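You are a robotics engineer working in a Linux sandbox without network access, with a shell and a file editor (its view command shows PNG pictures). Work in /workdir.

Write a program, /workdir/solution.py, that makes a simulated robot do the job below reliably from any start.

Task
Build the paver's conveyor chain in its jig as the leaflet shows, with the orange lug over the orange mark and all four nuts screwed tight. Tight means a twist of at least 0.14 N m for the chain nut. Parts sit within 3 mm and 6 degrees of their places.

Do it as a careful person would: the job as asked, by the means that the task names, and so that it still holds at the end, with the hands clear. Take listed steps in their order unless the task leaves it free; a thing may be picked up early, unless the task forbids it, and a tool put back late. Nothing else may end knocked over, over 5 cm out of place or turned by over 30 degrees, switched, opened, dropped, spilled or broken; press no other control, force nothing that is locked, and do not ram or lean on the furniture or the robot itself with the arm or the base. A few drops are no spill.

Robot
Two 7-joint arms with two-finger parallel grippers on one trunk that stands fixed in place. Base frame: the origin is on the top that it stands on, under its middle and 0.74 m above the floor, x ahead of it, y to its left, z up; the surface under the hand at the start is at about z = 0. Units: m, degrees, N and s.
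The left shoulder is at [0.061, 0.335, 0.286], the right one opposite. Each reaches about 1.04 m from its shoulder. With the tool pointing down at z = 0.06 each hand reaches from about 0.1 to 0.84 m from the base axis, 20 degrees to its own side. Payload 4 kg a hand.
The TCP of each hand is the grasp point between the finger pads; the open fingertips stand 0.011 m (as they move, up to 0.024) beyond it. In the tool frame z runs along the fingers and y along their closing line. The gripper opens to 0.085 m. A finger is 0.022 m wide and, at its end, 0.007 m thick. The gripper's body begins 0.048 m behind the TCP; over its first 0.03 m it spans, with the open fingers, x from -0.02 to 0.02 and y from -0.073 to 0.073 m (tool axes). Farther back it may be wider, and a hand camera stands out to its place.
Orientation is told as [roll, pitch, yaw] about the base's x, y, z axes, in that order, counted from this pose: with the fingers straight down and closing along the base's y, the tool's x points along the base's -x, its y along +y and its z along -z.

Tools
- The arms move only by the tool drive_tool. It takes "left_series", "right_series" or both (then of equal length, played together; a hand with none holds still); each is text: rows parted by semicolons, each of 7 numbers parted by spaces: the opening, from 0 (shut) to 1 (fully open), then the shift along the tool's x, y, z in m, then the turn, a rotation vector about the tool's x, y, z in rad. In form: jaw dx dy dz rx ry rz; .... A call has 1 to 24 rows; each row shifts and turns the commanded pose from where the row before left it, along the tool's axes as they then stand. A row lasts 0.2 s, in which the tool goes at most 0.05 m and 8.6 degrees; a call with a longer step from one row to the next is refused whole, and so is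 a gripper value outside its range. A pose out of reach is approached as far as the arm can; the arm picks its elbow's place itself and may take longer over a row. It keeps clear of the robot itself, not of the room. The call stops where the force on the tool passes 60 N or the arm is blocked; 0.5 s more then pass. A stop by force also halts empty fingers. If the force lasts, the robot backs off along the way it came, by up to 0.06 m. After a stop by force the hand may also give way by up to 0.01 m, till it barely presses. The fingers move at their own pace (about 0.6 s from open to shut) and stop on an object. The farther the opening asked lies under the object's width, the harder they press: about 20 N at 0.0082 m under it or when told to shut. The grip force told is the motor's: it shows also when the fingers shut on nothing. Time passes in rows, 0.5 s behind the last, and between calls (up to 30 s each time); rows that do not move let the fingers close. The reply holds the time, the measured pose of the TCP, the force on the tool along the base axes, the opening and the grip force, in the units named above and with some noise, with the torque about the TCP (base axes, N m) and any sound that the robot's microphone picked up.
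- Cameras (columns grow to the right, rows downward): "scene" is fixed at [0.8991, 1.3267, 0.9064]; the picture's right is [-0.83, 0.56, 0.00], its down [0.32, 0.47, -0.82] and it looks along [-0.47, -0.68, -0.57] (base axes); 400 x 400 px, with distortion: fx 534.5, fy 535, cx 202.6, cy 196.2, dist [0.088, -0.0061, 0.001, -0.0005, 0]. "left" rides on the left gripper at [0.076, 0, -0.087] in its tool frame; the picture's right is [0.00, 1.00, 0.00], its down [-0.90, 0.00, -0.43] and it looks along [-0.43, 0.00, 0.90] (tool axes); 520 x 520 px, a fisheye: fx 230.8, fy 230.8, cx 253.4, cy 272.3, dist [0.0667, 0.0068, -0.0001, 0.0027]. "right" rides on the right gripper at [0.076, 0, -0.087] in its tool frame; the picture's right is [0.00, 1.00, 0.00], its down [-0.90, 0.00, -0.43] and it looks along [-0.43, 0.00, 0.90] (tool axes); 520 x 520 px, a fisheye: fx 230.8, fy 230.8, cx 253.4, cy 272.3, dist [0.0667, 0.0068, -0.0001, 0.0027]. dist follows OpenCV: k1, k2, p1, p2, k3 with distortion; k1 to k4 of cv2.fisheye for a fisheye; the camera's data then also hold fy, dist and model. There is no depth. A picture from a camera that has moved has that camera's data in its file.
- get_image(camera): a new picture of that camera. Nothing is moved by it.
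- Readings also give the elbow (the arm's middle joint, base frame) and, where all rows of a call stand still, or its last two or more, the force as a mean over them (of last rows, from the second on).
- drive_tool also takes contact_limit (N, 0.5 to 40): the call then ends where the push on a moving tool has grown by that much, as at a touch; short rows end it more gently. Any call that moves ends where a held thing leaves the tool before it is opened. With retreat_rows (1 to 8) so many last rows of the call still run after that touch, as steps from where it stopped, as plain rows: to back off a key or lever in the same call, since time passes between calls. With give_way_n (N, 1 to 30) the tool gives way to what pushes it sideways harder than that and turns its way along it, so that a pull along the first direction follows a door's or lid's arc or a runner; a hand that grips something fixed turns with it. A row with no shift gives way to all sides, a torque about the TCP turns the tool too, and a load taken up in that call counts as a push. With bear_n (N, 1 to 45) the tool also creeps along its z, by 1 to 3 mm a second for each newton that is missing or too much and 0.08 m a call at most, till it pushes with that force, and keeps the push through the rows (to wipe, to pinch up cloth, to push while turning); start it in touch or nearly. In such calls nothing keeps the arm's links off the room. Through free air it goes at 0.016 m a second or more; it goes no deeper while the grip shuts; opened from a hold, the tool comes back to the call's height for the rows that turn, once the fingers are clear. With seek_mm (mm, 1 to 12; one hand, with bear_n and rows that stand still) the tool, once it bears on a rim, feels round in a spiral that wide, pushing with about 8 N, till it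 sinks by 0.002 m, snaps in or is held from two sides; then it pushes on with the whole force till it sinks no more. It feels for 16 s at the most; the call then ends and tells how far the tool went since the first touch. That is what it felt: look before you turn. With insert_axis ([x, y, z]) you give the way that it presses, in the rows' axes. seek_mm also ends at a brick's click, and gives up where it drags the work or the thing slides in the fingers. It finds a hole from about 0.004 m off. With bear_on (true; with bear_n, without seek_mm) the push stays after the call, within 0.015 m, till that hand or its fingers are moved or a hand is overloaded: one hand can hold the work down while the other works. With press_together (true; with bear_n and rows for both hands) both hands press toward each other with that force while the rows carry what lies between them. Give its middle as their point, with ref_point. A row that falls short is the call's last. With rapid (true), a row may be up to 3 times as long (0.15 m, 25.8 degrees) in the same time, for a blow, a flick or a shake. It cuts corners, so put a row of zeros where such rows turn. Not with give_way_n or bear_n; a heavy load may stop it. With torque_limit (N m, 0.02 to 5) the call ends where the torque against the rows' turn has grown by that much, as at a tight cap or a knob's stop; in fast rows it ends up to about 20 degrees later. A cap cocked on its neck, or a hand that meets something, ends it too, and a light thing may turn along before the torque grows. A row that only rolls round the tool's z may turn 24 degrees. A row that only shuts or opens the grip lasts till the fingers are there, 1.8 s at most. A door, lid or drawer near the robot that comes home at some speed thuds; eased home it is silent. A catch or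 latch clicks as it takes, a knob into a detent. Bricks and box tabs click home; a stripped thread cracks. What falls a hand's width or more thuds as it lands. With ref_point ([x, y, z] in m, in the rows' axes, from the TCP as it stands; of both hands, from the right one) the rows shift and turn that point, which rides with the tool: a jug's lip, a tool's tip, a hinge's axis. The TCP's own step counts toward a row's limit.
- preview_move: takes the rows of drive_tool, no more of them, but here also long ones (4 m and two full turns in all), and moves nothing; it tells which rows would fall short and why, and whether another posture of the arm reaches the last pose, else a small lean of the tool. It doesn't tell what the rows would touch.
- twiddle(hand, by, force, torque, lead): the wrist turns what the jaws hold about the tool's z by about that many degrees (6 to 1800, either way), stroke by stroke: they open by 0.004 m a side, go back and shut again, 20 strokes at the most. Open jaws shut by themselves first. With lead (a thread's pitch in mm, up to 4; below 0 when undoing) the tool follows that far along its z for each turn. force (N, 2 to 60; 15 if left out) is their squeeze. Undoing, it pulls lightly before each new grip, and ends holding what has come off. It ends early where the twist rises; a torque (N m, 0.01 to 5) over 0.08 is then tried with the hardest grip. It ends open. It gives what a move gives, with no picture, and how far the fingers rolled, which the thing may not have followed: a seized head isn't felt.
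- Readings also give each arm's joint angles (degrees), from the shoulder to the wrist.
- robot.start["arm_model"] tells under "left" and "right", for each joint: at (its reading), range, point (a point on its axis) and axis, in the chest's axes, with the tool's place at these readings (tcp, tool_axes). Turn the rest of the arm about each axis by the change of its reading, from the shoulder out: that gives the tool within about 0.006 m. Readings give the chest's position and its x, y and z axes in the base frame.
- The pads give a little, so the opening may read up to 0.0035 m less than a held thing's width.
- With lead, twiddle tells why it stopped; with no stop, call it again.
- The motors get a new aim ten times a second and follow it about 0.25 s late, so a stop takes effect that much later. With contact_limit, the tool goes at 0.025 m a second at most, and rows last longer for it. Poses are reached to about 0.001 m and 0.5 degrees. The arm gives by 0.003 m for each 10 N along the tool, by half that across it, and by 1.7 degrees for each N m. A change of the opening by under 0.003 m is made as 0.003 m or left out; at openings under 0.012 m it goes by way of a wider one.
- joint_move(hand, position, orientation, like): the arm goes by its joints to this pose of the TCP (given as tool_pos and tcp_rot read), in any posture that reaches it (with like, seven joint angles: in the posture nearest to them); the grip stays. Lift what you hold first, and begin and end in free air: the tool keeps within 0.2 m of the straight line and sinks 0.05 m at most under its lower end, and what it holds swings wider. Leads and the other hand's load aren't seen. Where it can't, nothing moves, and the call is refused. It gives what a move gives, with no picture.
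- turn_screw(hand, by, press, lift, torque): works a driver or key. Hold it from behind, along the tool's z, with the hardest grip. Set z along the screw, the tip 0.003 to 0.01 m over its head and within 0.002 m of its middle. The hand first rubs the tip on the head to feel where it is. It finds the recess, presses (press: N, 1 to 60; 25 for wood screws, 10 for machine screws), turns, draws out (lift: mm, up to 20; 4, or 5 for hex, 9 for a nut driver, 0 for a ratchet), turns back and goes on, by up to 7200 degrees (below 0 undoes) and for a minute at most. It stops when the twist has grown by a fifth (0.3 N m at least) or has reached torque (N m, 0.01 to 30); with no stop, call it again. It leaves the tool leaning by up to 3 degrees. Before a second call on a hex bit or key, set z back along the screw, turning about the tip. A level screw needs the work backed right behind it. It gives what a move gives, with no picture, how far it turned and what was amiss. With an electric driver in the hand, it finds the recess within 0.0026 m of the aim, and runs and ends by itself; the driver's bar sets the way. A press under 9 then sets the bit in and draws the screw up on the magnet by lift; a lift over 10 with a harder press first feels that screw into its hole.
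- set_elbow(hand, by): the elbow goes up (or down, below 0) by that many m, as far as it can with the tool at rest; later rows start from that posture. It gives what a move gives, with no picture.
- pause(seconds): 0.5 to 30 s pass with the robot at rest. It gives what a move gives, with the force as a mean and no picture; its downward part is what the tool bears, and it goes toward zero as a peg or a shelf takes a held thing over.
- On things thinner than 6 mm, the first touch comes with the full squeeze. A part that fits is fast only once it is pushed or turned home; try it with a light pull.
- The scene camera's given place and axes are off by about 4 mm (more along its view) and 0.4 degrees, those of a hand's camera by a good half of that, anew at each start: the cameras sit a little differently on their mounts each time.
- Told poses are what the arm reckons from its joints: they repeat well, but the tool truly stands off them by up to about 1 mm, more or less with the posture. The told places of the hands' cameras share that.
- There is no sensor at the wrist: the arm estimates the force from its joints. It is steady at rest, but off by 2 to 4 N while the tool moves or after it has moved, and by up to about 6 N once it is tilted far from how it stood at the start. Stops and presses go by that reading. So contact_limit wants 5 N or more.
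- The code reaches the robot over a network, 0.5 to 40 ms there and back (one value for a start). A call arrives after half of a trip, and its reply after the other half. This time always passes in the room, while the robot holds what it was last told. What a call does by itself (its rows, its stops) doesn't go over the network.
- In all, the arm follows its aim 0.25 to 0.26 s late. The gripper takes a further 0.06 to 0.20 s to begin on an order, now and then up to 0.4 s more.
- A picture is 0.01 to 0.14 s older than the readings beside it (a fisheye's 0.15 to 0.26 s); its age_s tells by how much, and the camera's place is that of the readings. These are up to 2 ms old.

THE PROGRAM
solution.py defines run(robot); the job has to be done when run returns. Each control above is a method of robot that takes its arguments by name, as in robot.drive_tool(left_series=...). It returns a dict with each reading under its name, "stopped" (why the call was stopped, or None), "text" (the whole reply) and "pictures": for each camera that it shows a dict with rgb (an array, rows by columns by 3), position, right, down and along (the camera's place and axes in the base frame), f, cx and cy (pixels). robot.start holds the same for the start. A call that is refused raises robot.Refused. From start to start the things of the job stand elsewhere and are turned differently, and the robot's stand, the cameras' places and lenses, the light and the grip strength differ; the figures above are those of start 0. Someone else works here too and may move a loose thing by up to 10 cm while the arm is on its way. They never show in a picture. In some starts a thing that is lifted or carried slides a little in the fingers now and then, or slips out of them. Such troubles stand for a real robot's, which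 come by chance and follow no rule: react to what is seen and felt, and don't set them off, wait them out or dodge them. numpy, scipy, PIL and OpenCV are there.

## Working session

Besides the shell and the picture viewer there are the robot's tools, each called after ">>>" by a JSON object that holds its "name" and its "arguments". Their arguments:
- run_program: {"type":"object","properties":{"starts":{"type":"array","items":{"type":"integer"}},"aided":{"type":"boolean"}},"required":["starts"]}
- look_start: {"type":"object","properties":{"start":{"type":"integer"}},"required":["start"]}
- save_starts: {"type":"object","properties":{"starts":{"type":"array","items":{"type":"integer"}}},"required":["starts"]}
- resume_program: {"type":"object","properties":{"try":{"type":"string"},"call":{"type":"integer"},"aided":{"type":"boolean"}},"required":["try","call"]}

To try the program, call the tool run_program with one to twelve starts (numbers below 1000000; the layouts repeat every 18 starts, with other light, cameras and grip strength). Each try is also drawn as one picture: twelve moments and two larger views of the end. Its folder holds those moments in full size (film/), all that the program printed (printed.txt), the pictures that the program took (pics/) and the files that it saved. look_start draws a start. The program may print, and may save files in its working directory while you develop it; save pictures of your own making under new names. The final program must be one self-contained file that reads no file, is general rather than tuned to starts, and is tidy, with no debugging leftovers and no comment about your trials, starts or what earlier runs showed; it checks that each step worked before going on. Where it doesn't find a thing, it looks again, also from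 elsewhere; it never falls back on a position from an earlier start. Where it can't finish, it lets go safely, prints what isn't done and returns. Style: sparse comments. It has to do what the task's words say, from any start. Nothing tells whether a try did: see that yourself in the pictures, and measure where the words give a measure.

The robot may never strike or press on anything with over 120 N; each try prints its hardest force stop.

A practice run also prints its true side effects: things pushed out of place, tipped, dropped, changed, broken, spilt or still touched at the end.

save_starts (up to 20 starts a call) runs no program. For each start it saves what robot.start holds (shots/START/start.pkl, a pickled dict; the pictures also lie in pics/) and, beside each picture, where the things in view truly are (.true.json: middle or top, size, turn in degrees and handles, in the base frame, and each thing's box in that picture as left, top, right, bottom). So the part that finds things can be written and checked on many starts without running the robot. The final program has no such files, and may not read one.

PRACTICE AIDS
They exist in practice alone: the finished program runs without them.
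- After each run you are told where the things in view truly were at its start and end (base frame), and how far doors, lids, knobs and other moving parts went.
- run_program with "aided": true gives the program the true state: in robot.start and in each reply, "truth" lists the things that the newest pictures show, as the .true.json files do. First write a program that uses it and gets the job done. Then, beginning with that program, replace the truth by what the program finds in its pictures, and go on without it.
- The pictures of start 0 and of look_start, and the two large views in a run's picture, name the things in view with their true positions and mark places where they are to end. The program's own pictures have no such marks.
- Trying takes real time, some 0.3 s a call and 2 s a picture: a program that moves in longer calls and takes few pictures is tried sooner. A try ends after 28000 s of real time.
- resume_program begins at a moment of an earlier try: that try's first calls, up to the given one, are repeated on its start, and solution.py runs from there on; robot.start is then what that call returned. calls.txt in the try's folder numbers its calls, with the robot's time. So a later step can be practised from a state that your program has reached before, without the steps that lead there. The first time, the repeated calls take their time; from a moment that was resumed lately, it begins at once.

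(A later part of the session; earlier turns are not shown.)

```bash
cd /workdir && cat dev/dbg.py tmp/util.py tmp/show.py; ls runs; diff bak/src_v1/30_arm.py src/30_arm.py | grep '^<' | head -120
```

```text
# ---- dev only
import pickle as _pk, time as _tm
np.set_printoptions(precision=2,suppress=True,linewidth=200)
_LOG=open('dbg.txt','w');_N=[0];_JOB=[None]
def dbg(*a):
    j=_JOB[0];t=max(h.reply['time_s'] for h in j.hands) if j else 0
    print(f'{t:6.1f}',*a,file=_LOG,flush=True)
def _rel(a,b):
    d=a.inverse()@b;return f'{d.p*1e3} {np.degrees(turn_vector(d.R))}'
def _wrap(cls,name,after=None,before=None):
    f=getattr(cls,name)
    def g(self,*a,**k):
        if before:before(self,*a,**k)
        try: r=f(self,*a,**k)
        except Trouble as e: dbg('  TROUBLE in',name,':',e);raise
        if after:after(self,r,*a,**k)
        return r
    setattr(cls,name,g)
def _init(self,r,robot):_JOB[0]=self
_wrap(Job,'__init__',_init)
_View0=View.__init__
def _vi(self,picture,tool=None,opening=None,mount_error=np.zeros(6)):
    _View0(self,picture,tool,opening,mount_error);self.args=(picture,tool and (tool.p,tool.R),opening,np.array(mount_error))
View.__init__=_vi
_P=lambda p:(p.p,p.R)
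def _look(self,v,hand):
    _N[0]+=1;v.n=_N[0];pic=dict(v.args[0]);pic['rgb']=cv2.imencode('.png',np.asarray(pic['rgb']))[1]
    _pk.dump(dict(pic=pic,tool=v.args[1],opening=v.args[2],mount=v.args[3],hand=hand.name,q=hand.q,call=_CALLS[0],jig=self.jig and _P(self.jig),
        loose=[(p.kind,*_P(p.pose)) for p in self.loose],mounted=[(p.kind,*_P(p.pose)) for p in self.mounted],fits=[]),open(f'v{v.n:03d}.pkl','wb'))
    dbg('  look',v.n,hand.name,hand.pose.p*1e3,'w',round(hand.width*1e3,1))
_wrap(Job,'look',_look)
_fit0=fit;_FITS=[]
def fit(views,body,freedom,*a,**k):
    pose,s=_fit0(views,body,freedom,*a,**k);kind=getattr(body,'kind','jig')
    _FITS.append((getattr(views[0],'n',0),kind,_P(body.pose),_P(pose),s));_pk.dump(_FITS,open('fits.pkl','wb'))
    dbg('     fit',kind,body.pose.p*1e3,_rel(body.pose,pose),f'{s:.2f}');return pose,s
_cal0=calibrate
def calibrate(v,b):
    r=_cal0(v,b);dbg('calib',len(v),r[0]*1e3,r[1].p*1e3,round(r[1].yaw,2),round(r[2],2));return r
def _drive(self,r,poses,**o):
    if o or r or len(poses)<4:
        dbg('    drive',len(poses),'z %.1f'%(poses[-1].p[2]*1e3),'miss',(self.pose.p-poses[-1].p)*1e3,np.degrees(turn_vector(self.pose.R@poses[-1].R.T)),'F',self.force,'w %.1f'%(self.width*1e3),r or '')
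_wrap(Hand,'drive',_drive)
_wrap(Hand,'jaws',lambda s,r,o:dbg('    jaws',round(o,3),'w %.1f'%(s.width*1e3),s.reply[s.name+'_grip_force'],'F',s.force))
_wrap(Hand,'travel',lambda s,r,g,*a:r or dbg('    NO WAY',s.name,g.p))
_wrap(Job,'choose',lambda s,r,*a:dbg(' plan',r.hand.name,r.part.pose.p*1e3,'cost %.1f'%r.cost,'pitch',r.pitch,'yaw %.0f'%r.target.yaw,('STAGING',r.target.p,r.grip) if r.staging else ''))
_wrap(Job,'search',lambda s,r,*a:dbg(' search -> missing',{k:v for k,v in s.missing().items() if v}))
_CALLS=[0];_STATES={}
def _dump(s,*a):
    i=RECIPE.index(a);dbg('STEP',i,*a,'call',_CALLS[0])
    B=lambda b:([(x.corners,x.radius,x.z0,x.z1,x.bores,x.chamfer) for x in b.solids],_P(b.pose))
    _STATES[i]=dict(call=_CALLS[0],step=i,jig=_P(s.jig),fixed=[B(b) for b in s.fixed[len(TRUNK):]],loose=[(p.kind,*_P(p.pose)) for p in s.loose],
        mounted=[(p.kind,*_P(p.pose)) for p in s.mounted],busy=[h.name for h in s.busy],
        hands={h.name:(h.mount_error,_P(h.aim),h.opening) for h in s.hands},start={k:v for k,v in s.robot.start.items() if k in('arm_model','chest position','chest axes')})
    _pk.dump(_STATES,open('states.pkl','wb'))
_wrap(Job,'step',before=_dump)
_wrap(Job,'hunt',before=lambda s,p:dbg(' hunt',p))
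_RESUME=_TEST=None
_wrap(Job,'mount',lambda s,r,*a:dbg(' VERDICT',a[0],_rel(Pose(),s.verdict[0]),'%.2f'%s.verdict[1]))
_wrap(Job,'fetch')
_run0=run
def run(robot):
    class R:
        start=dict(robot.start);Refused=robot.Refused
        def __getattr__(s,n):
            f=getattr(robot,n)
            def g(**k):
                _CALLS[0]+=1;r=f(**k)
                if n!='twiddle' and isinstance(r,dict) and 'sound' in r.get('text',''):dbg('    SOUND',[l for l in r['text'].split('\n') if 'sound' in l])
                if n=='twiddle':
                    h=k['hand'];dbg('   ',n,k,r[h+'_tool_pos'],r[h+'_tcp_rot'],r[h+'_grip_width'],r['stopped'],'|',[l for l in r['text'].split('\n') if not l.startswith(('left_','right_','chest','time_s'))])
                return r
            return g
    if _RESUME:
        S=_pk.loads(_RESUME);R.start.update(S['start']);_CALLS[0]=S['call']
        def learn(s):
            s.jig=Pose(*S['jig']);s.fixed=TRUNK+[Body([Solid(*x) for x in b],Pose(*p)) for b,p in S['fixed']]
            s.loose=[Part(k,Pose(p,R_)) for k,p,R_ in S['loose']];s.mounted=[Part(k,Pose(p,R_)) for k,p,R_ in S['mounted']]
            s.busy=[h for h in s.hands if h.name in S['busy']];s.last_seen=s.jig.p;s.rack=s.fixed[-1]
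            for h in s.hands:h.mount_error,a,h.opening=S['hands'][h.name];h.aim=Pose(*a);h.agreed=8
        Job.learn_bench=learn;_step=Job.step
        if _TEST:
            j=Job(R());learn(j)
            for h in j.hands:h.read(robot.start,lost=True);h.opening=0 if robot.start[h.name+'_grip_force']>10 else min(h.width,.085)
            return _TEST(j)
        Job.step=lambda s,*a:_step(s,*a) if S['step']<=RECIPE.index(a)<S['until'] else None
    t=_tm.time();_run0(R());dbg('END real',round(_tm.time()-t))
import sys,pickle,time;sys.path.insert(0,'/workdir/tmp')
from sol import *
np.set_printoptions(precision=2,suppress=True,linewidth=160)
def views_of(run,mount=None):
    log=pickle.load(open(f'/workdir/runs/{run}/log.pkl','rb'))
    out=[]
    for l in log:
        v=View(l[4],Pose(l[1],l[2]),l[3],mount[l[0]] if mount else np.zeros(6));v.hand=l[0];v.raw=l[4]['rgb'];out.append(v)
    return out
def draw(view,bodies,k=2,centre=None,hw=None,others=None,mask=False,spacing=.002):
    im=view.raw[...,::-1].copy()
    if mask:
        for m,c in((view.fingers,(0,0,255)),(view.frame,(255,0,0))):
            cv2.drawContours(im,cv2.findContours(m,cv2.RETR_LIST,cv2.CHAIN_APPROX_NONE)[0],-1,c,1)
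    if centre is None: c=np.array([260,260.]);hw=260
    else: c=view.project(np.array(centre))
    n=int(2*hw*k)
    im=cv2.warpAffine(im,np.array([[k,0,n/2-c[0]*k],[0,k,n/2-c[1]*k]]),(n,n),flags=cv2.INTER_CUBIC)
    for b in bodies:
        pts,_=visible_edges(view,b,[o for o in (others if others is not None else bodies) if o is not b],spacing)
        if len(pts)==0:continue
        for p in (view.project(b.pose(pts))-c)*k+n/2: cv2.circle(im,(int(p[0]*8),int(p[1]*8)),6,(0,255,0),-1,cv2.LINE_AA,3)
    return im
def sheet(ims,cols,path='/workdir/tmp/a.png'):
    ims=list(ims)
    while len(ims)%cols: ims.append(np.zeros_like(ims[0]))
    cv2.imwrite(path,np.vstack([np.hstack(ims[r:r+cols]) for r in range(0,len(ims),cols)]))
def load(run,n):
    d=pickle.load(open(f'/workdir/runs/{run}/v{n:03d}.pkl','rb'));pic=dict(d['pic']);pic['rgb']=cv2.imdecode(pic['rgb'],1)
    v=View(pic,Pose(*d['tool']),d['opening'],d['mount']);v.raw=pic['rgb'];v.d=d;v.n=n;v.hand=d['hand']
    v.jig=d['jig'] and Pose(*d['jig']);v.loose=[Part(k,Pose(p,R)) for k,p,R in d['loose']];v.mounted=[Part(k,Pose(p,R)) for k,p,R in d['mounted']]
    return v
def fits(run,n):
    return [(k,Pose(*a),Pose(*b),s) for m,k,a,b,s in pickle.load(open(f'/workdir/runs/{run}/fits.pkl','rb')) if m==n]
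class FakeRobot:
    class Refused(Exception):pass
    def __init__(s,start):s.start=start
def job_at(run,step=None,view=None):
    """A Job as it stood at a step's start (hands at their aims, joints from the last views)."""
    import glob
    SS=pickle.load(open(f'/workdir/runs/{run}/states.pkl','rb'));S=SS[max(SS) if step is None else step]
    st=dict(pickle.load(open('/workdir/shots/0/start.pkl','rb')));st.update(S['start'])
    j=Job(FakeRobot(st));j.jig=Pose(*S['jig']);j.fixed=TRUNK+[Body([Solid(*x) for x in b],Pose(*p)) for b,p in S['fixed']];j.rack=j.fixed[-1]
    j.loose=[Part(k,Pose(p,R)) for k,p,R in S['loose']];j.mounted=[Part(k,Pose(p,R)) for k,p,R in S['mounted']]
    j.busy=[h for h in j.hands if h.name in S['busy']];j.S=S
    ds=[pickle.load(open(f,'rb')) for f in sorted(glob.glob(f'/workdir/runs/{run}/v*.pkl'))]
    for h in j.hands:
        h.mount_error,a,h.opening=S['hands'][h.name];h.aim=h.pose=Pose(*a)
        q=[d['q'] for d in ds if d['hand']==h.name and d['call']<=S['call']][-1]
        q1=h.linkage.follow(q,h.aim) if norm(h.linkage.forward(q)[0].p-h.aim.p)<.05 else None
        h.q=h.linkage.upright(h.aim) if q1 is None else q1
    return j
from util import *
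def show(run,ns,k=2.5,hw=130,centre=None,cols=3):
    ims=[]
    for n in ns:
        v=load(run,n);F=fits(run,n);B=[Body(JIG,b) if kd=='jig' else Part(kd,b) for kd,a,b,s in F]
        c=centre if centre is not None else v.tool((0.02,0,0.04))
        im=draw(v,B,k,c,hw);cv2.putText(im,str(n),(5,25),0,.8,(0,255,255),2);ims.append(im)
    sheet(ims,min(cols,len(ims)))
if __name__=='__main__': show(sys.argv[1],[int(a) for a in sys.argv[2:]],k=2,hw=130)
002_start0
003_start0
004_start0
005_start0
006_start3
007_start1
007_start13
007_start4
008_start0
008_start10
008_start11
008_start12
008_start16
008_start17
008_start3
008_start5
008_start6
008_start7
008_start8
008_start9
009_start1
009_start4
010_start1
010_start4
010_start5
011_start1
012_start18
012_start20
012_start21
012_start24
012_start25
012_start26
012_start27
012_start28
012_start29
012_start32
013_start25
<     """The kinematics of one arm."""
<         chest = Pose(start["chest position"], np.array(start["chest axes"]).T)
<         self.rest, self.limits = np.radians(model["at"]), np.radians(model["range"])
<         self.points = chest(model["point"])
<         self.axes = np.array(model["axis"]) @ chest.R.T
<         self.axes /= norm(self.axes)[:, None]
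<         self.tool = chest @ Pose(model["tcp"], turn(turn_vector(np.array(model["tool_axes"]).T)))
<         self.shoulder = np.append(self.points[0, :2], self.points[1, 2])
<         self.sense = np.sign(self.axes[0, 2])
< 
<     def forward(self, q):
<         R, shift, points, axes = np.eye(3), np.zeros(3), [], []
<         for point, axis, angle in zip(self.points, self.axes, q - self.rest):
<             points.append(R @ point + shift)
<             axes.append(R @ axis)
<             R = R @ turn(axis * angle)
<             shift = points[-1] - R @ point
<         return Pose(shift, R) @ self.tool, np.array(points), np.array(axes)
< 
<     def follow(self, q, goal):
<         """The joints near q that give the goal pose, or None."""
<         for _ in range(12):
<             tool, points, axes = self.forward(q)
<             error = np.append(goal.p - tool.p, 0.3 * cv2.Rodrigues(goal.R @ tool.R.T)[0])
<             if norm(error) < 1e-3:
<                 spare = np.minimum(q - self.limits[:, 0], self.limits[:, 1] - q)
<                 return q if (spare > np.radians([3, 3, 3, 1, 3, 3, 4])).all() else None
<             jacobian = np.hstack([np.cross(axes, tool.p - points), 0.3 * axes]).T
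<             step = jacobian.T @ np.linalg.solve(jacobian @ jacobian.T + 1e-4 * np.eye(6), error)
<             q = q + step * min(1.0, 0.4 / norm(step))
<         return None
<     def polar(self, pose, q=None):
<         wrist = pose.p - WRIST_TO_TCP * pose.R[:, 2] - self.shoulder
<         heading = np.degrees(np.arctan2(wrist[1], wrist[0]))
<         R = about("z", -heading) @ pose.R
<         lean = swing(-UP, R[:, 2])
<         yaw = Pose(R=turn(-lean) @ R @ TOOL_DOWN).yaw % 360
<         if q is not None:
<             by_joint = 180 + self.sense * np.degrees(q[6])
<             yaw = by_joint + wrap(yaw - by_joint)
<         return np.array([norm(wrist[:2]), heading, pose.p[2], yaw, lean[0], lean[1]])
<     def from_polar(self, polar):
<         distance, heading, z, yaw, *lean = polar
<         R = facing @ turn(lean + [0]) @ pointing_down(yaw)
<     def upright(self, pose):
<         """The elbow-up joints for a pose, or None."""
<         distance, heading, z, yaw, _, lean = self.polar(pose)
<         height = z - WRIST_TO_TCP * pose.R[2, 2] - self.shoulder[2]
<         span = np.hypot(distance, height)
<         if not 0.24 < span < 0.725:
<             return None
<         elbow = np.arccos((span ** 2 - UPPER_ARM ** 2 - FOREARM ** 2) / (2 * UPPER_ARM * FOREARM))
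<         lift = np.arctan2(distance, height) - np.arcsin(FOREARM * np.sin(elbow) / span)
<         q = [self.sense * np.radians(heading), lift, 0, elbow, 0, np.pi - lift - elbow + lean,
<              self.sense * np.radians(yaw - 180)]
<         return self.follow(np.array(q), pose)
< 
<     def balls(self, q):
<         points = self.forward(q)[1]
<         upper = np.column_stack([np.linspace(points[1], points[3], 8)[3:], np.full(5, 0.052)])
<         fore = np.column_stack([np.linspace(points[3], points[5], 7)[1:], np.full(6, 0.045)])
<         return np.vstack([upper, fore])
< 
<         worst = max(max(norm(b.p - a.p) / 0.047, norm(turn_vector(a.R.T @ b.R)) / 0.143)
<         self.q = np.radians(value("joint angles"))
<         self.width, self.force = float(value("grip_width")), value("wrist_force")
<         self.reply = reply
<             if reply["stopped"] or norm(miss) > 0.004 or norm(twist) > 0.03:
<                 return reply["stopped"] or "fell short"
<             self.agreed = min(self.agreed + 1, 12)
<             self.aim = Pose(batch[-1].p + miss / self.agreed, batch[-1].R @ turn(twist / self.agreed))
<     def move(self, goal, **options):
<         return self.drive(straight(self.aim, goal), **options)
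< 
<         top = max(self.aim.p[2] - goal.p[2], 0)
<     def rise(self, z):
<         """Goes straight up until the TCP is at least that high."""
<         if z > self.aim.p[2]:
<             return self.drive(straight(self.aim, Pose((*self.aim.p[:2], z), self.aim.R)))
<         return None
<     def reaches(self, poses):
<         every = -(-len(poses) // 24)
<         reply = self.robot.preview_move(**self.rows(poses[::-every][::-1]))
<         return "fall short" not in reply["text"]
< 
<     def shape(self, pose, opening=None):
<         balls = hand_balls(self.opening if opening is None else opening)
<         return carried(pose, np.vstack([balls, self.load]))
<         tool, points, _ = self.linkage.forward(self.q)
<         return [rod(points[1], points[3], 0.055), rod(points[3], points[5], 0.05),
<                 rod(points[5] - 0.05 * tool.R[:, 2], tool((0, 0, 0.02)), 0.075)]
< 
<     def routes(self, goal, floor):
<         """Ways round the shoulder to the goal, the more direct ones first."""
<         a, b = self.linkage.polar(self.aim, self.q), self.linkage.polar(goal)
<         for extra, tuck in itertools.product((0, 0.05, 0.12, 0.2), (False, True)):
<             keys = [a, a.copy(), b.copy(), b]
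<             for key in keys[1:3]:
<                 key[2] = max(key[2], floor + extra)
<             if tuck:
<                 keys[2:2] = [np.array([0.3, k[1], k[2], 180, 0, 0]) for k in keys[1:3]]
<                     route += subdivide(
<                         lambda t: self.linkage.from_polar(one + t * (two - one)), route[-1])
<             yield route[1:] or [goal]
< 
<     def sweep_gap(self, poses, bodies):
<         """The least gap to the bodies on the way through the poses; below 0 if out of reach."""
<         q, balls = self.q, []
<         for pose in poses:
<             q = self.linkage.follow(q, pose)
<             q = self.linkage.upright(pose) if q is None else q
<             if q is None:
<                 return -1.0
<             balls += [self.linkage.balls(q), self.shape(pose)]
<         return clearance(np.vstack(balls), bodies)
< 
<     def travel(self, goal, bodies, floor):
<         """Goes to the goal clear of the bodies, crossing at the floor height or above."""
<         need = min(0.012, clearance(self.shape(self.aim), bodies) - 0.002,
<                    clearance(self.shape(goal), bodies) - 0.002)
```

View /workdir/start0/pics/000_scene.png

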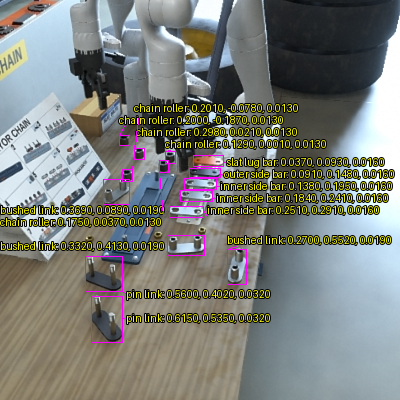

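View /workdir/tmp/lay.png

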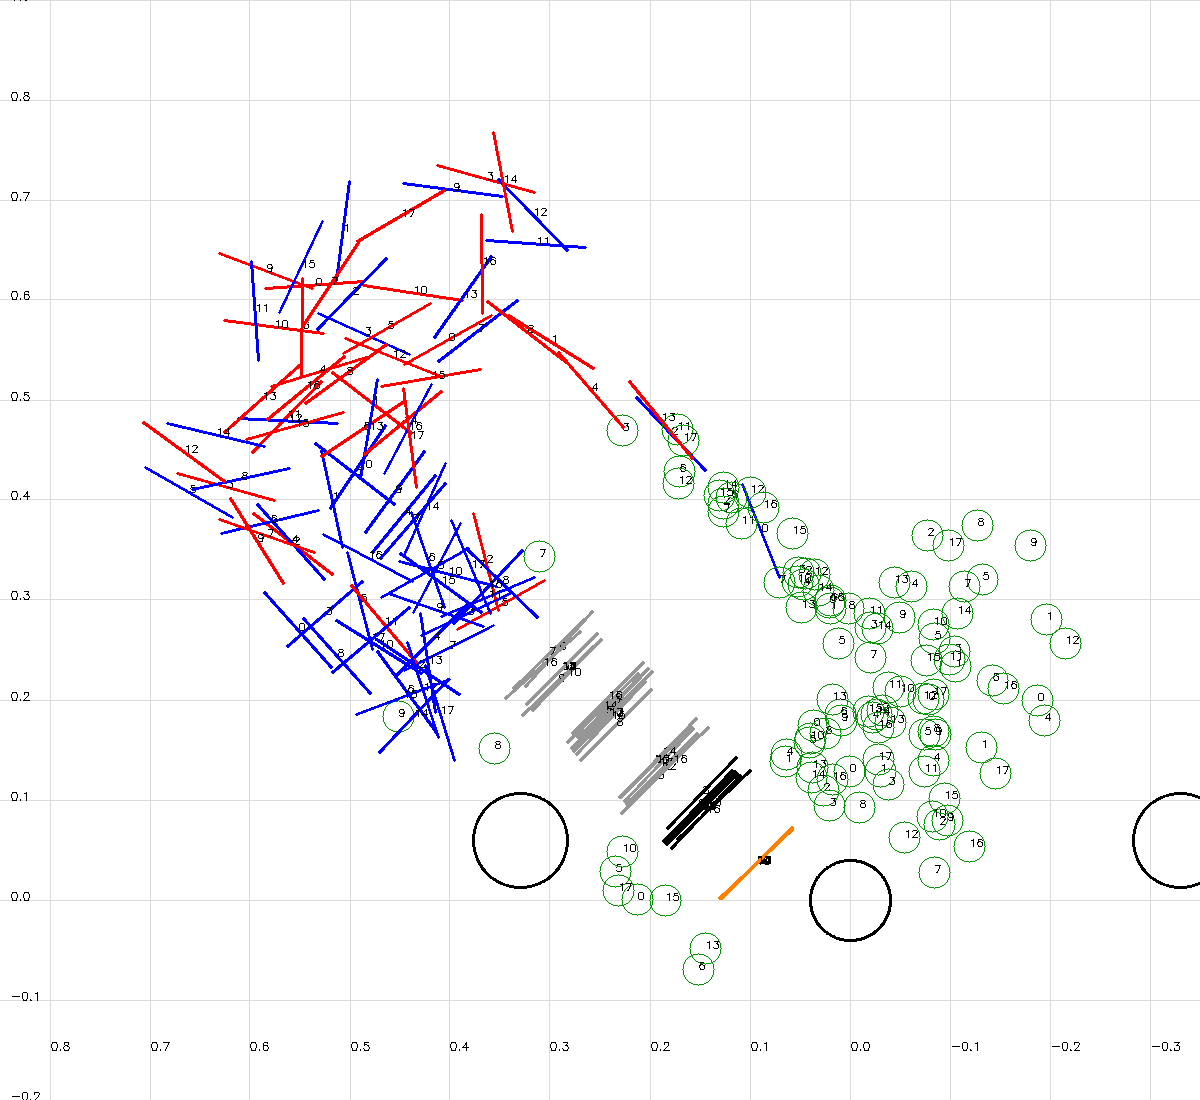

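```bash
cd /workdir && cat tmp/t5.py tmp/t6.py tmp/t9.py; ls runs/012_start29 | head -30; sed -n 1,140p runs/012_start29/dbg.txt
```

```text
from util import *
from lay import truth
import glob
NAME={'pin link':'pin link','bushed link':'bushed link','roller':'chain roller','inner bar':'inner side bar','outer bar':'outer side bar','lug bar':'slat lug bar'}
W={};ims=[]
for d in sorted(glob.glob('/workdir/runs/00[78]_*')):
    run=d.split('/')[-1];s=int(run.split('start')[1])
    V=views_of(run)
    J=find_jig(V[:4])
    m,J,_=calibrate(V[:5]+V[7:8],Body(JIG,J))
    for v in V[:11]:v.camera=v.told.nudged(m)
    Lf=find_leaflet(V[:4]);rel=J.inverse()@Lf
    P=Search(V[:11],(-.15,-.35),(.85,.8)).parts(COUNTS,[Body(JIG,J),Body([block(-.22,.22,-.5,0,0,.1)],Lf)])
    T=truth(s%18);bad=[t['name'] for t in T if not any(NAME.get(p.kind)==t['name'] and norm(p.pose.p[:2]-t['centre'][:2])<.015 for p in P)]
    print(run,J.p[:2]*1e3,round(J.yaw,2),'leaf',rel.p[:2]*1e3,round(rel.yaw),len(P),bad)
    W[s]=(J.p,J.yaw,Lf.p,Lf.yaw,[(p.kind,p.pose.p,p.pose.yaw) for p in P])
    if len(ims)<6: ims.append(draw(V[1],[Body([block(-.21,.21,-.001,0,0,.297)],Lf@Pose(R=about('x',30)))],1,spacing=.006))
pickle.dump(W,open('worlds.pkl','wb'));sheet(ims,3)
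from util import *
W=pickle.load(open('worlds.pkl','rb'))
for s,(jp,jy,lp,ly,parts) in W.items():
    class Rb: start=pickle.load(open(f'/workdir/shots/{s}/start.pkl','rb'))
    hands=[Hand(Rb,'left'),Hand(Rb,'right')]
    J=level(*jp,jy);Lf=level(*lp,ly)
    loose=[Part(k,level(*p,y)) for k,p,y in parts];mounted=[]
    fixed=TRUNK+[Body(JIG,J),Body(LEAFLET,Lf@Pose(R=about('x',30))),Body([block(-.345,.012,.1,.166,0,RACK_TOP)],J),
       Body([block(-.9,.9,-.6,-.40,0,.43),block(-.9,.9,-.6,-.29,0,.09)],J)]
    out=[];t=time.time()
    for kind,u,z in RECIPE:
        T=J@level(u*PITCH,0,z);best=None
        for p in loose:
            if p.kind!=kind:continue
            others=[o for o in loose if o is not p]
            pl=best_plan(plans(hands,p,alike(kind,T,kind=='nut'),fixed+loose+mounted,fixed+others+mounted))
            if pl and (not best or pl.cost<best.cost):best=pl
            if best and best.cost<2.5:break
        if best: out.append(f'{kind[0]}{best.hand.name[0].upper()}{best.pitch or ""}:{best.cost:.1f}');loose.remove(best.part)
        else:
            p=[p for p in loose if p.kind==kind][0];loose.remove(p);out.append(f'[{kind} {p.pose.p[0]:.2f},{p.pose.p[1]:.2f}]')
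        mounted.append(Part(kind,T))
    print(s,round(time.time()-t),' '.join(out))
from util import *
import glob,sol
data={}
for d in sorted(glob.glob('/workdir/runs/012_*'))+['/workdir/runs/010_start4']:
    run=d.split('/')[-1]
    if run=='012_start25':continue
    for n,k,a,b,s in pickle.load(open(d+'/fits.pkl','rb')):
        if k!='jig' and a[0][2]>.08 and len(data.setdefault(k,[]))<26: data[k].append((load(run,n),Pose(*a),Pose(*b)))
def test(kind,solids):
    R=[]
    for v,a,b in data[kind]:
        H=v.tool.heading;st=Pose(b.p*(1,1,0)+a.p*(0,0,1),a.R)
        p,s=fit([v],Body(solids,st),(0.003,0.001,0.002,0.005,0.03,0 if kind=='roller' else .02),axes=H,windows=(4,2,1.5,1.5))
        p0,s0=fit([v],Body(solids,st),(0.003,0.001,0.0003,0,0,0 if kind=='roller' else .02),axes=H,windows=(4,2,1.5,1.5))
        R.append([*((p.p-p0.p)@H*1e3),(np.degrees(turn_vector(p.R@a.R.T))@H)[1],s,s0])
    R=np.array(R);return R.mean(0),R.std(0)[:4]
for c in (0,.001,.0015,.002):
    for rb in (.0108,.0105): print('roller',c,rb,*test('roller',[Solid((0,0),.016,0,.025,[(0,0,rb)],chamfer=c)]))
for c in (0,.001,.0015):
    print('bushed',c,*test('bushed link',[plate(.0067)]+[Solid(h,.01,PLATE,.038,[(*h,.0067)],chamfer=c) for h in HOLES]))
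for c in (0,.001,.002):
    s=SHAPES['nut'][0];print('nut',c,*test('nut',[Solid(s.corners,0,0,.011,s.bores,chamfer=c)]))
for k in ('inner bar','outer bar','lug bar','pin link'): print(k,*test(k,SHAPES[k]))
calls.txt
dbg.txt
film
film.png
fits.pkl
pics
printed.txt
solution.py
states.pkl
v001.pkl
v002.pkl
v003.pkl
v004.pkl
v005.pkl
v006.pkl
v007.pkl
v008.pkl
v009.pkl
v010.pkl
v011.pkl
v012.pkl
v013.pkl
v014.pkl
v015.pkl
v016.pkl
v017.pkl
v018.pkl
v019.pkl
v020.pkl
v021.pkl
  11.0   look 1 right [298.  168.4 120.1] w 85.1
  14.5   look 2 right [298.2 168.2 119.9] w 85.1
  19.7   look 3 right [382.9 253.1 119.9] w 85.1
  24.7   look 4 right [383.5 253.2 120. ] w 85.1
  24.7 calib 4 [ 1.94 -1.03  2.35  3.32 -1.86  2.86] [349.6  216.02   0.  ] 44.79 0.79
  24.7      fit jig [436.42  64.29   0.  ] [10.31  0.55  0.96] [ 0.    1.13 -0.65] 0.79
  31.2   look 5 right [136.3 103.1 219. ] w 85.1
  33.7   look 6 right [169.3 -83.3 218.8] w 85.1
  35.2     drive 3 z 220.0 miss [-0.12 -0.72 -0.4 ] [-0.14 -0.14 -0.2 ] F [-1.1  1.4  2.1] w 85.1 
  35.9   look 7 right [ 250.5 -139.5  219.7] w 85.1
  45.0   look 8 left [298.8 165.1 120.4] w 85.1
  48.5   look 9 left [383.2 249.6 120.3] w 85.1
  52.0   look 10 left [383.6 249.7 120.1] w 85.1
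  57.4   look 11 left [299.  164.7 120. ] w 85.1
  57.4 calib 4 [ 0.04  1.18  4.24  1.01 -2.14  1.21] [349.91 217.25   0.  ] 44.82 0.74
  57.4      fit jig [440.77  69.57   0.  ] [4.74 0.62 1.08] [ 0.    1.15 -0.66] 0.83
  63.3   look 12 left [305.4 215.8 220.7] w 85.1
  65.7   look 13 left [140.8  82.6 220.5] w 85.1
  68.6   look 14 left [285.9 -94.  220.6] w 85.1
  73.4   look 15 left [469.3 197.2 220.1] w 85.1
  77.4   look 16 left [595.2 405.1 220.8] w 85.1
  79.9   look 17 left [454.3 585.9 219.9] w 85.1
  82.7   look 18 left [266.8 503.7 220.1] w 85.1
  82.7  search -> missing {}
  82.7 STEP 0 pin link 1 0.01 call 81
  82.7  plan left [483.33 563.77   0.  ] cost 1.1 pitch 0 yaw 45 
  96.7   look 19 left [483.4 564.2 132. ] w 85.1
  96.7      fit bushed link [588.82 595.97   0.  ] [0.19 0.47 0.  ] [-0.    0.   -0.32] 0.79
  96.7      fit pin link [483.33 563.77   0.  ] [ 0.86  0.16 -0.  ] [-0.    0.   -0.66] 0.88
  96.7      fit nut [555.78 475.58   0.  ] [-1.1  -0.35 -0.  ] [-0.   -0.    0.82] 0.71
  96.7      fit nut [438.31 459.83   0.  ] [-0.24  1.6  -0.  ] [ 0.    0.   -1.26] 0.80
 101.4     drive 6 z 42.0 miss [-0.19  0.06  0.32] [ 0.07 -0.07  0.  ] F [ 0.5  0.3 -0.1] w 85.1 
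 102.9     jaws 0 w 75.6 31.8 F [1.4 0.3 0.1]
 104.2     drive 3 z 132.0 miss [-0.03  0.13  0.62] [-0.07  0.07 -0.15] F [-0.3  0.4 -3.3] w 75.6 
 108.0   look 20 left [342.2 273.5 132.6] w 75.6
 108.0      fit pin link [342.21 273.59  90.2 ] [ 0.56  1.38 -0.73] [0.22 0.09 0.12] 0.79
 108.0      fit jig [349.91 217.25   0.  ] [-0.43 -0.73  0.09] [ 0.  0. -0.] 0.67
 109.1     drive 2 z 132.4 miss [0.83 0.   0.2 ] [-0.05 -0.06  0.2 ] F [-0.6  0.6 -2.9] w 75.6 
 113.6     drive 8 z 53.2 miss [-0.17  0.3  -0.42] [-0.05  0.08  0.2 ] F [ 0.1 -0.2 -2.2] w 75.6 
 114.7     jaws 0.085 w 85.1 0.0 F [-0.2 -0.6 -0.1]
 115.6     drive 2 z 100.5 miss [0.45 0.48 1.11] [-0.04 -0.07  0.19] F [ 0.9 -0.7 -1.9] w 85.1 
 116.3   look 21 left [396.1 260.7 101. ] w 85.1
 116.3      fit jig [350.12 216.43   0.09] [-0.08  0.65  0.27] [ 0.    0.   -0.02] 0.73
 116.3      fit pin link [395.02 261.93  10.35] [-0.31  0.13 -0.43] [0.4  0.21 0.47] 0.73
 116.3      fit pin link [395.02 261.93  10.35] [-0.09 -0.23 -0.  ] [0.   0.   0.66] 0.71
 116.3  VERDICT pin link [-0.31  0.13 -0.43] [0.4  0.21 0.47] 0.73
 116.3 STEP 1 pin link -1 0.01 call 98
 116.3  plan left [275.47 466.9    0.  ] cost 1.3 pitch -10 yaw 45 
 119.0   look 22 left [275.2 467.4 133.6] w 85.1
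 119.0      fit bushed link [302.63 362.02   0.  ] [-0.57 -0.58  0.  ] [0.   0.   0.18] 0.80
 119.0      fit pin link [275.47 466.9    0.  ] [ 0.02 -0.92 -0.  ] [-0.    0.   -0.31] 0.63
 123.6     drive 6 z 43.7 miss [ 0.1   0.43 -0.07] [ 0.  -0.   0.2] F [-0.3  0.3  1.3] w 85.1 
 125.6     jaws 0 w 75.6 31.7 F [-0.8 -0.1  1.6]
 126.9     drive 3 z 133.7 miss [0.11 0.04 0.13] [-0.06  0.08 -0.09] F [ 0.2  0.8 -2.9] w 75.6 
 131.1   look 23 left [250.8 183.3 133.5] w 75.6
 131.1      fit pin link [251.34 182.77  89.7 ] [ 0.46  1.59 -0.91] [ 0.66 -0.07 -0.05] 0.75
 131.1      fit jig [349.61 216.83   0.35] [-0.01  0.06  0.11] [-0.    0.    0.05] 0.76
 132.2     drive 2 z 133.8 miss [ 0.23  0.12 -0.66] [ 0.09  0.13 -0.18] F [-0.7  1.  -3.5] w 75.6 
 136.7     drive 8 z 55.2 miss [-0.37  0.42 -0.49] [ 0.09  0.13 -0.18] F [-0.1 -0.7 -1.8] w 75.6 
 137.6     jaws 0.085 w 85.1 0.0 F [-0.3 -0.7 -0.1]
 138.3     drive 1 z 101.8 miss [ 0.76 -0.42 -0.07] [-0.06 -0.02 -0.26] F [ 0.9 -0.1 -1.6] w 85.1 
 139.0   look 24 left [304.8 171.2 101. ] w 85.1
 139.0      fit jig [349.56 216.87   0.47] [ 0.93 -0.34 -0.79] [ 0.   -0.    0.02] 0.81
 139.0      fit pin link [305.1  172.14   9.67] [-0.72 -1.23  0.08] [-0.42  0.08 -0.4 ] 0.63
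 139.0      fit pin link [305.1  172.14   9.67] [-0.67 -0.8   0.  ] [-0.    0.   -0.15] 0.62
 139.0  VERDICT pin link [-0.72 -1.23  0.08] [-0.42  0.08 -0.4 ] 0.63
 139.0 STEP 2 bushed link 0 0.016 call 115
 139.0  plan left [656.39 315.65   0.  ] cost 0.8 pitch 0 yaw 45 
 142.8   look 25 left [656.5 316.  114. ] w 50.3
 142.8      fit bushed link [656.39 315.65   0.  ] [-0.68  0.37  0.  ] [-0.   -0.    1.53] 0.70
 142.8      fit nut [654.56 427.33   0.  ] [-0.44 -0.74 -0.  ] [-0.   -0.    2.15] 0.65
 147.5     drive 6 z 24.5 miss [ 0.14 -0.01 -0.3 ] [ 0.1  -0.01 -0.13] F [0.4 0.  1.1] w 50.3 
 149.1     jaws 0 w 35.9 31.7 F [ 0.8 -0.3  0.5]
 150.3     drive 3 z 114.5 miss [ 0.11 -0.55 -0.1 ] [ 0.19 -0.12 -0.  ] F [-0.3 -0.5 -2.9] w 35.9 
 153.2   look 26 left [361.8 269.2 114.2] w 35.9
 153.2      fit bushed link [361.82 269.28  89.9 ] [-0.28  1.08  0.08] [-0.06 -0.87 -0.2 ] 0.73
 153.2      fit jig [350.46 217.29  -0.33] [-0.94  0.47  0.53] [ 0.   -0.   -0.13] 0.78
 153.2      fit pin link [395.03 261.77  10.2 ] [-0.06  0.01 -0.  ] [ 0.   -0.   -0.01] 0.67
 153.2      fit pin link [304.09 170.87  10.2 ] [-0.04  0.2  -0.  ] [ 0.   -0.    0.09] 0.74
 154.2     drive 2 z 114.3 miss [ 0.05 -0.46 -0.31] [ 0.22 -0.02 -0.05] F [ 0.7  1.3 -1.7] w 35.9 
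 159.3     drive 15 z 40.4 miss [ 0.05 -0.56  0.28] [ 0.15 -0.09 -0.15] F [ 0.7 -0.6 -0.6] w 35.9 
 160.4     jaws 0.05 w 49.6 0.2 F [ 0.6 -0.3  0.5]
 161.3     drive 2 z 111.0 miss [-0.05 -0.72  0.3 ] [ 0.14 -0.22 -0.13] F [-0.4 -0.6 -2.3] w 49.6 
 162.0   look 27 left [350.8 215.3 110.8] w 49.6
 162.0      fit jig [349.47 216.95   0.2 ] [ 0.53 -0.3   0.16] [-0.    0.    0.03] 0.70
 162.0      fit pin link [395.54 261.92  10.36] [-0.05  0.01 -0.  ] [ 0. -0.  0.] 0.79
 162.0      fit pin link [304.53 171.12  10.36] [-0.03  0.15 -0.  ] [ 0.   -0.   -0.04] 0.70
 162.0      fit bushed link [350.1  216.39  16.36] [-1.26 -0.53  2.46] [-0.61  1.96 -0.07] 0.78
 162.0      fit bushed link [350.1  216.39  16.36] [-0.92 -0.35  0.  ] [-0.   -0.   -0.03] 0.70
 162.0  VERDICT bushed link [-1.26 -0.53  2.46] [-0.61  1.96 -0.07] 0.78
 162.0 STEP 3 bushed link 2 0.016 call 132
 162.0  plan left [588.98 596.45   0.  ] cost 0.9 pitch 0 yaw -135 
 167.0   look 28 left [589.6 596.4 113.9] w 49.6
 167.0      fit bushed link [588.98 596.45   0.  ] [-0.79 -0.07  0.  ] [0.   0.   0.01] 0.80
 167.0      fit nut [554.71 475.16  -0.  ] [ 0.34 -0.2  -0.  ] [ 0.   -0.    2.74] 0.79
 167.0      fit nut [690.31 538.58   0.  ] [ 0.09 -0.21 -0.  ] [-0.    0.   -0.47] 0.88
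 171.7     drive 6 z 24.5 miss [-0.4  -0.03 -1.2 ] [-0.32  0.28  0.1 ] F [-0.8  0.4  0.8] w 49.6 
 173.3     jaws 0 w 35.9 31.7 F [-0.4  0.9  2. ]
 174.6     drive 3 z 114.5 miss [-0.58 -0.25 -0.5 ] [ 0.11 -0.09  0.11] F [ 0.5  1.2 -3.2] w 35.9 
 179.3   look 29 left [430.3 254.7 114. ] w 35.9
 179.3      fit bushed link [430.26 254.66  89.5 ] [-1.07 -0.84  0.51] [-0.12 -0.94 -0.27] 0.72
 179.3      fit jig [350.05 217.12   0.36] [-0.36  0.77  0.63] [ 0.   -0.    0.06] 0.66
 179.3      fit pin link [394.65 262.23  10.99] [-0.06 -0.19 -0.  ] [ 0.   -0.   -0.08] 0.65
 180.4     drive 2 z 114.4 miss [-0.42  0.05 -0.22] [-0.22 -0.03  0.14] F [ 0.4 -1.  -2.3] w 35.9 
 185.4     drive 15 z 41.0 miss [-0.32 -0.65 -0.16] [-0.29  0.18  0.04] F [-1.4 -2.8 -0.5] w 35.9 
 186.3     jaws 0.05 w 49.6 0.0 F [ 0.  -0.7 -0.3]
 187.4     drive 2 z 111.1 miss [-0.19  0.4   0.32] [ 0.16 -0.11  0.04] F [-0.4  0.1 -2.1] w 49.6 
 188.1   look 30 left [439.4 306.5 111.1] w 49.6
 188.1      fit jig [349.26 217.41   0.99] [ 0.17  0.08 -0.31] [-0.    0.   -0.09] 0.63
 188.1      fit pin link [394.88 262.16  10.68] [-0.02  0.07  0.  ] [ 0.   -0.   -0.01] 0.82
 188.1      fit bushed link [440.15 307.57  16.68] [ 0.66 -0.06  0.16] [-0.34 -0.3  -0.04] 0.86
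 188.1      fit bushed link [440.15 307.57  16.68] [0.66 0.03 0.  ] [-0.   -0.    0.07] 0.81
 188.1  VERDICT bushed link [ 0.66 -0.06  0.16] [-0.34 -0.3  -0.04] 0.86
 188.1 STEP 4 bushed link -2 0.016 call 149
 188.1  plan left [301.87 362.32   0.  ] cost 1.0 pitch 10 yaw -136 
 192.6   look 31 left [302.5 360.9 115.9] w 49.6
 192.6      fit bushed link [301.87 362.32   0.  ] [-0.32  0.7   0.  ] [-0.   -0.   -0.41] 0.70
 192.6      fit inner bar [230.81 288.58  13.  ] [0.57 0.08 0.  ] [ 0.   -0.    0.83] 0.79
 197.2     drive 6 z 26.1 miss [ 0.23  0.05 -0.06] [ 0.13 -0.05  0.06] F [-0.3 -0.3  0.6] w 49.6 
 198.8     jaws 0 w 35.9 32.0 F [-0.5 -0.1  0.5]
 200.1     drive 3 z 116.1 miss [-0.05  0.21  0.14] [0.2 0.3 0.1] F [ 0.5  0.  -2.6] w 35.9 
 203.3   look 32 left [246.3  73.2 115.9] w 35.9
 203.3      fit bushed link [247.17  74.06  89.9 ] [ 0.39 -0.85  0.38] [-0.14 -0.42  0.4 ] 0.73
 203.3      fit jig [349.32 217.59   0.68] [ 1.29 -1.27  0.09] [0.   0.   0.09] 0.74
 203.3      fit pin link [305.52 171.64  10.77] [ 0.02  0.06 -0.  ] [-0.   -0.    0.05] 0.78
 204.4     drive 2 z 116.0 miss [-0.42  0.28 -0.38] [-0.19 -0.02 -0.04] F [-0.5 -0.3 -2.9] w 35.9 
 209.4     drive 15 z 42.4 miss [ 0.38  0.28 -0.59] [-0.05 -0.03 -0.02] F [ 0.1 -0.5 -0.1] w 35.9 
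 210.3     jaws 0.05 w 49.6 0.0 F [ 0.  -0.3  1.4]
 211.2     drive 2 z 112.1 miss [0.35 0.06 0.28] [-0.26 -0.09 -0.05] F [-1.  -0.7 -1.8] w 49.6 
 211.9   look 33 left [260.5 125.9 111.6] w 49.6
 211.9      fit jig [351.13 217.59   0.77] [0.27 0.23 0.56] [-0.    0.   -0.07] 0.69
 211.9      fit pin link [305.47 172.1   11.33] [0.   0.13 0.  ] [ 0.   -0.   -0.02] 0.75
 211.9      fit bushed link [260.07 127.5   17.33] [-0.36  0.27 -0.34] [ 0.11  0.06 -0.34] 0.86
 211.9      fit bushed link [260.07 127.5   17.33] [-0.33  0.24 -0.  ] [-0.   -0.   -0.28] 0.85
 211.9  VERDICT bushed link [-0.36  0.27 -0.34] [ 0.11  0.06 -0.34] 0.86
 211.9 STEP 5 roller 2.5 0.022 call 167
 211.9  plan left [285.78 -18.17   0.  ] cost 0.6 pitch 0 yaw -135 
 220.2   look 34 left [285.5 -18.5 117.3] w 45.6
 220.2      fit roller [285.78 -18.17   0.  ] [ 1.3  -0.11 -0.  ] [0.   0.   0.01] 0.76
 220.2      fit roller [212.06 -37.67   0.  ] [-0.94 -0.41 -0.  ] [-0.   -0.   -0.02] 0.76
```

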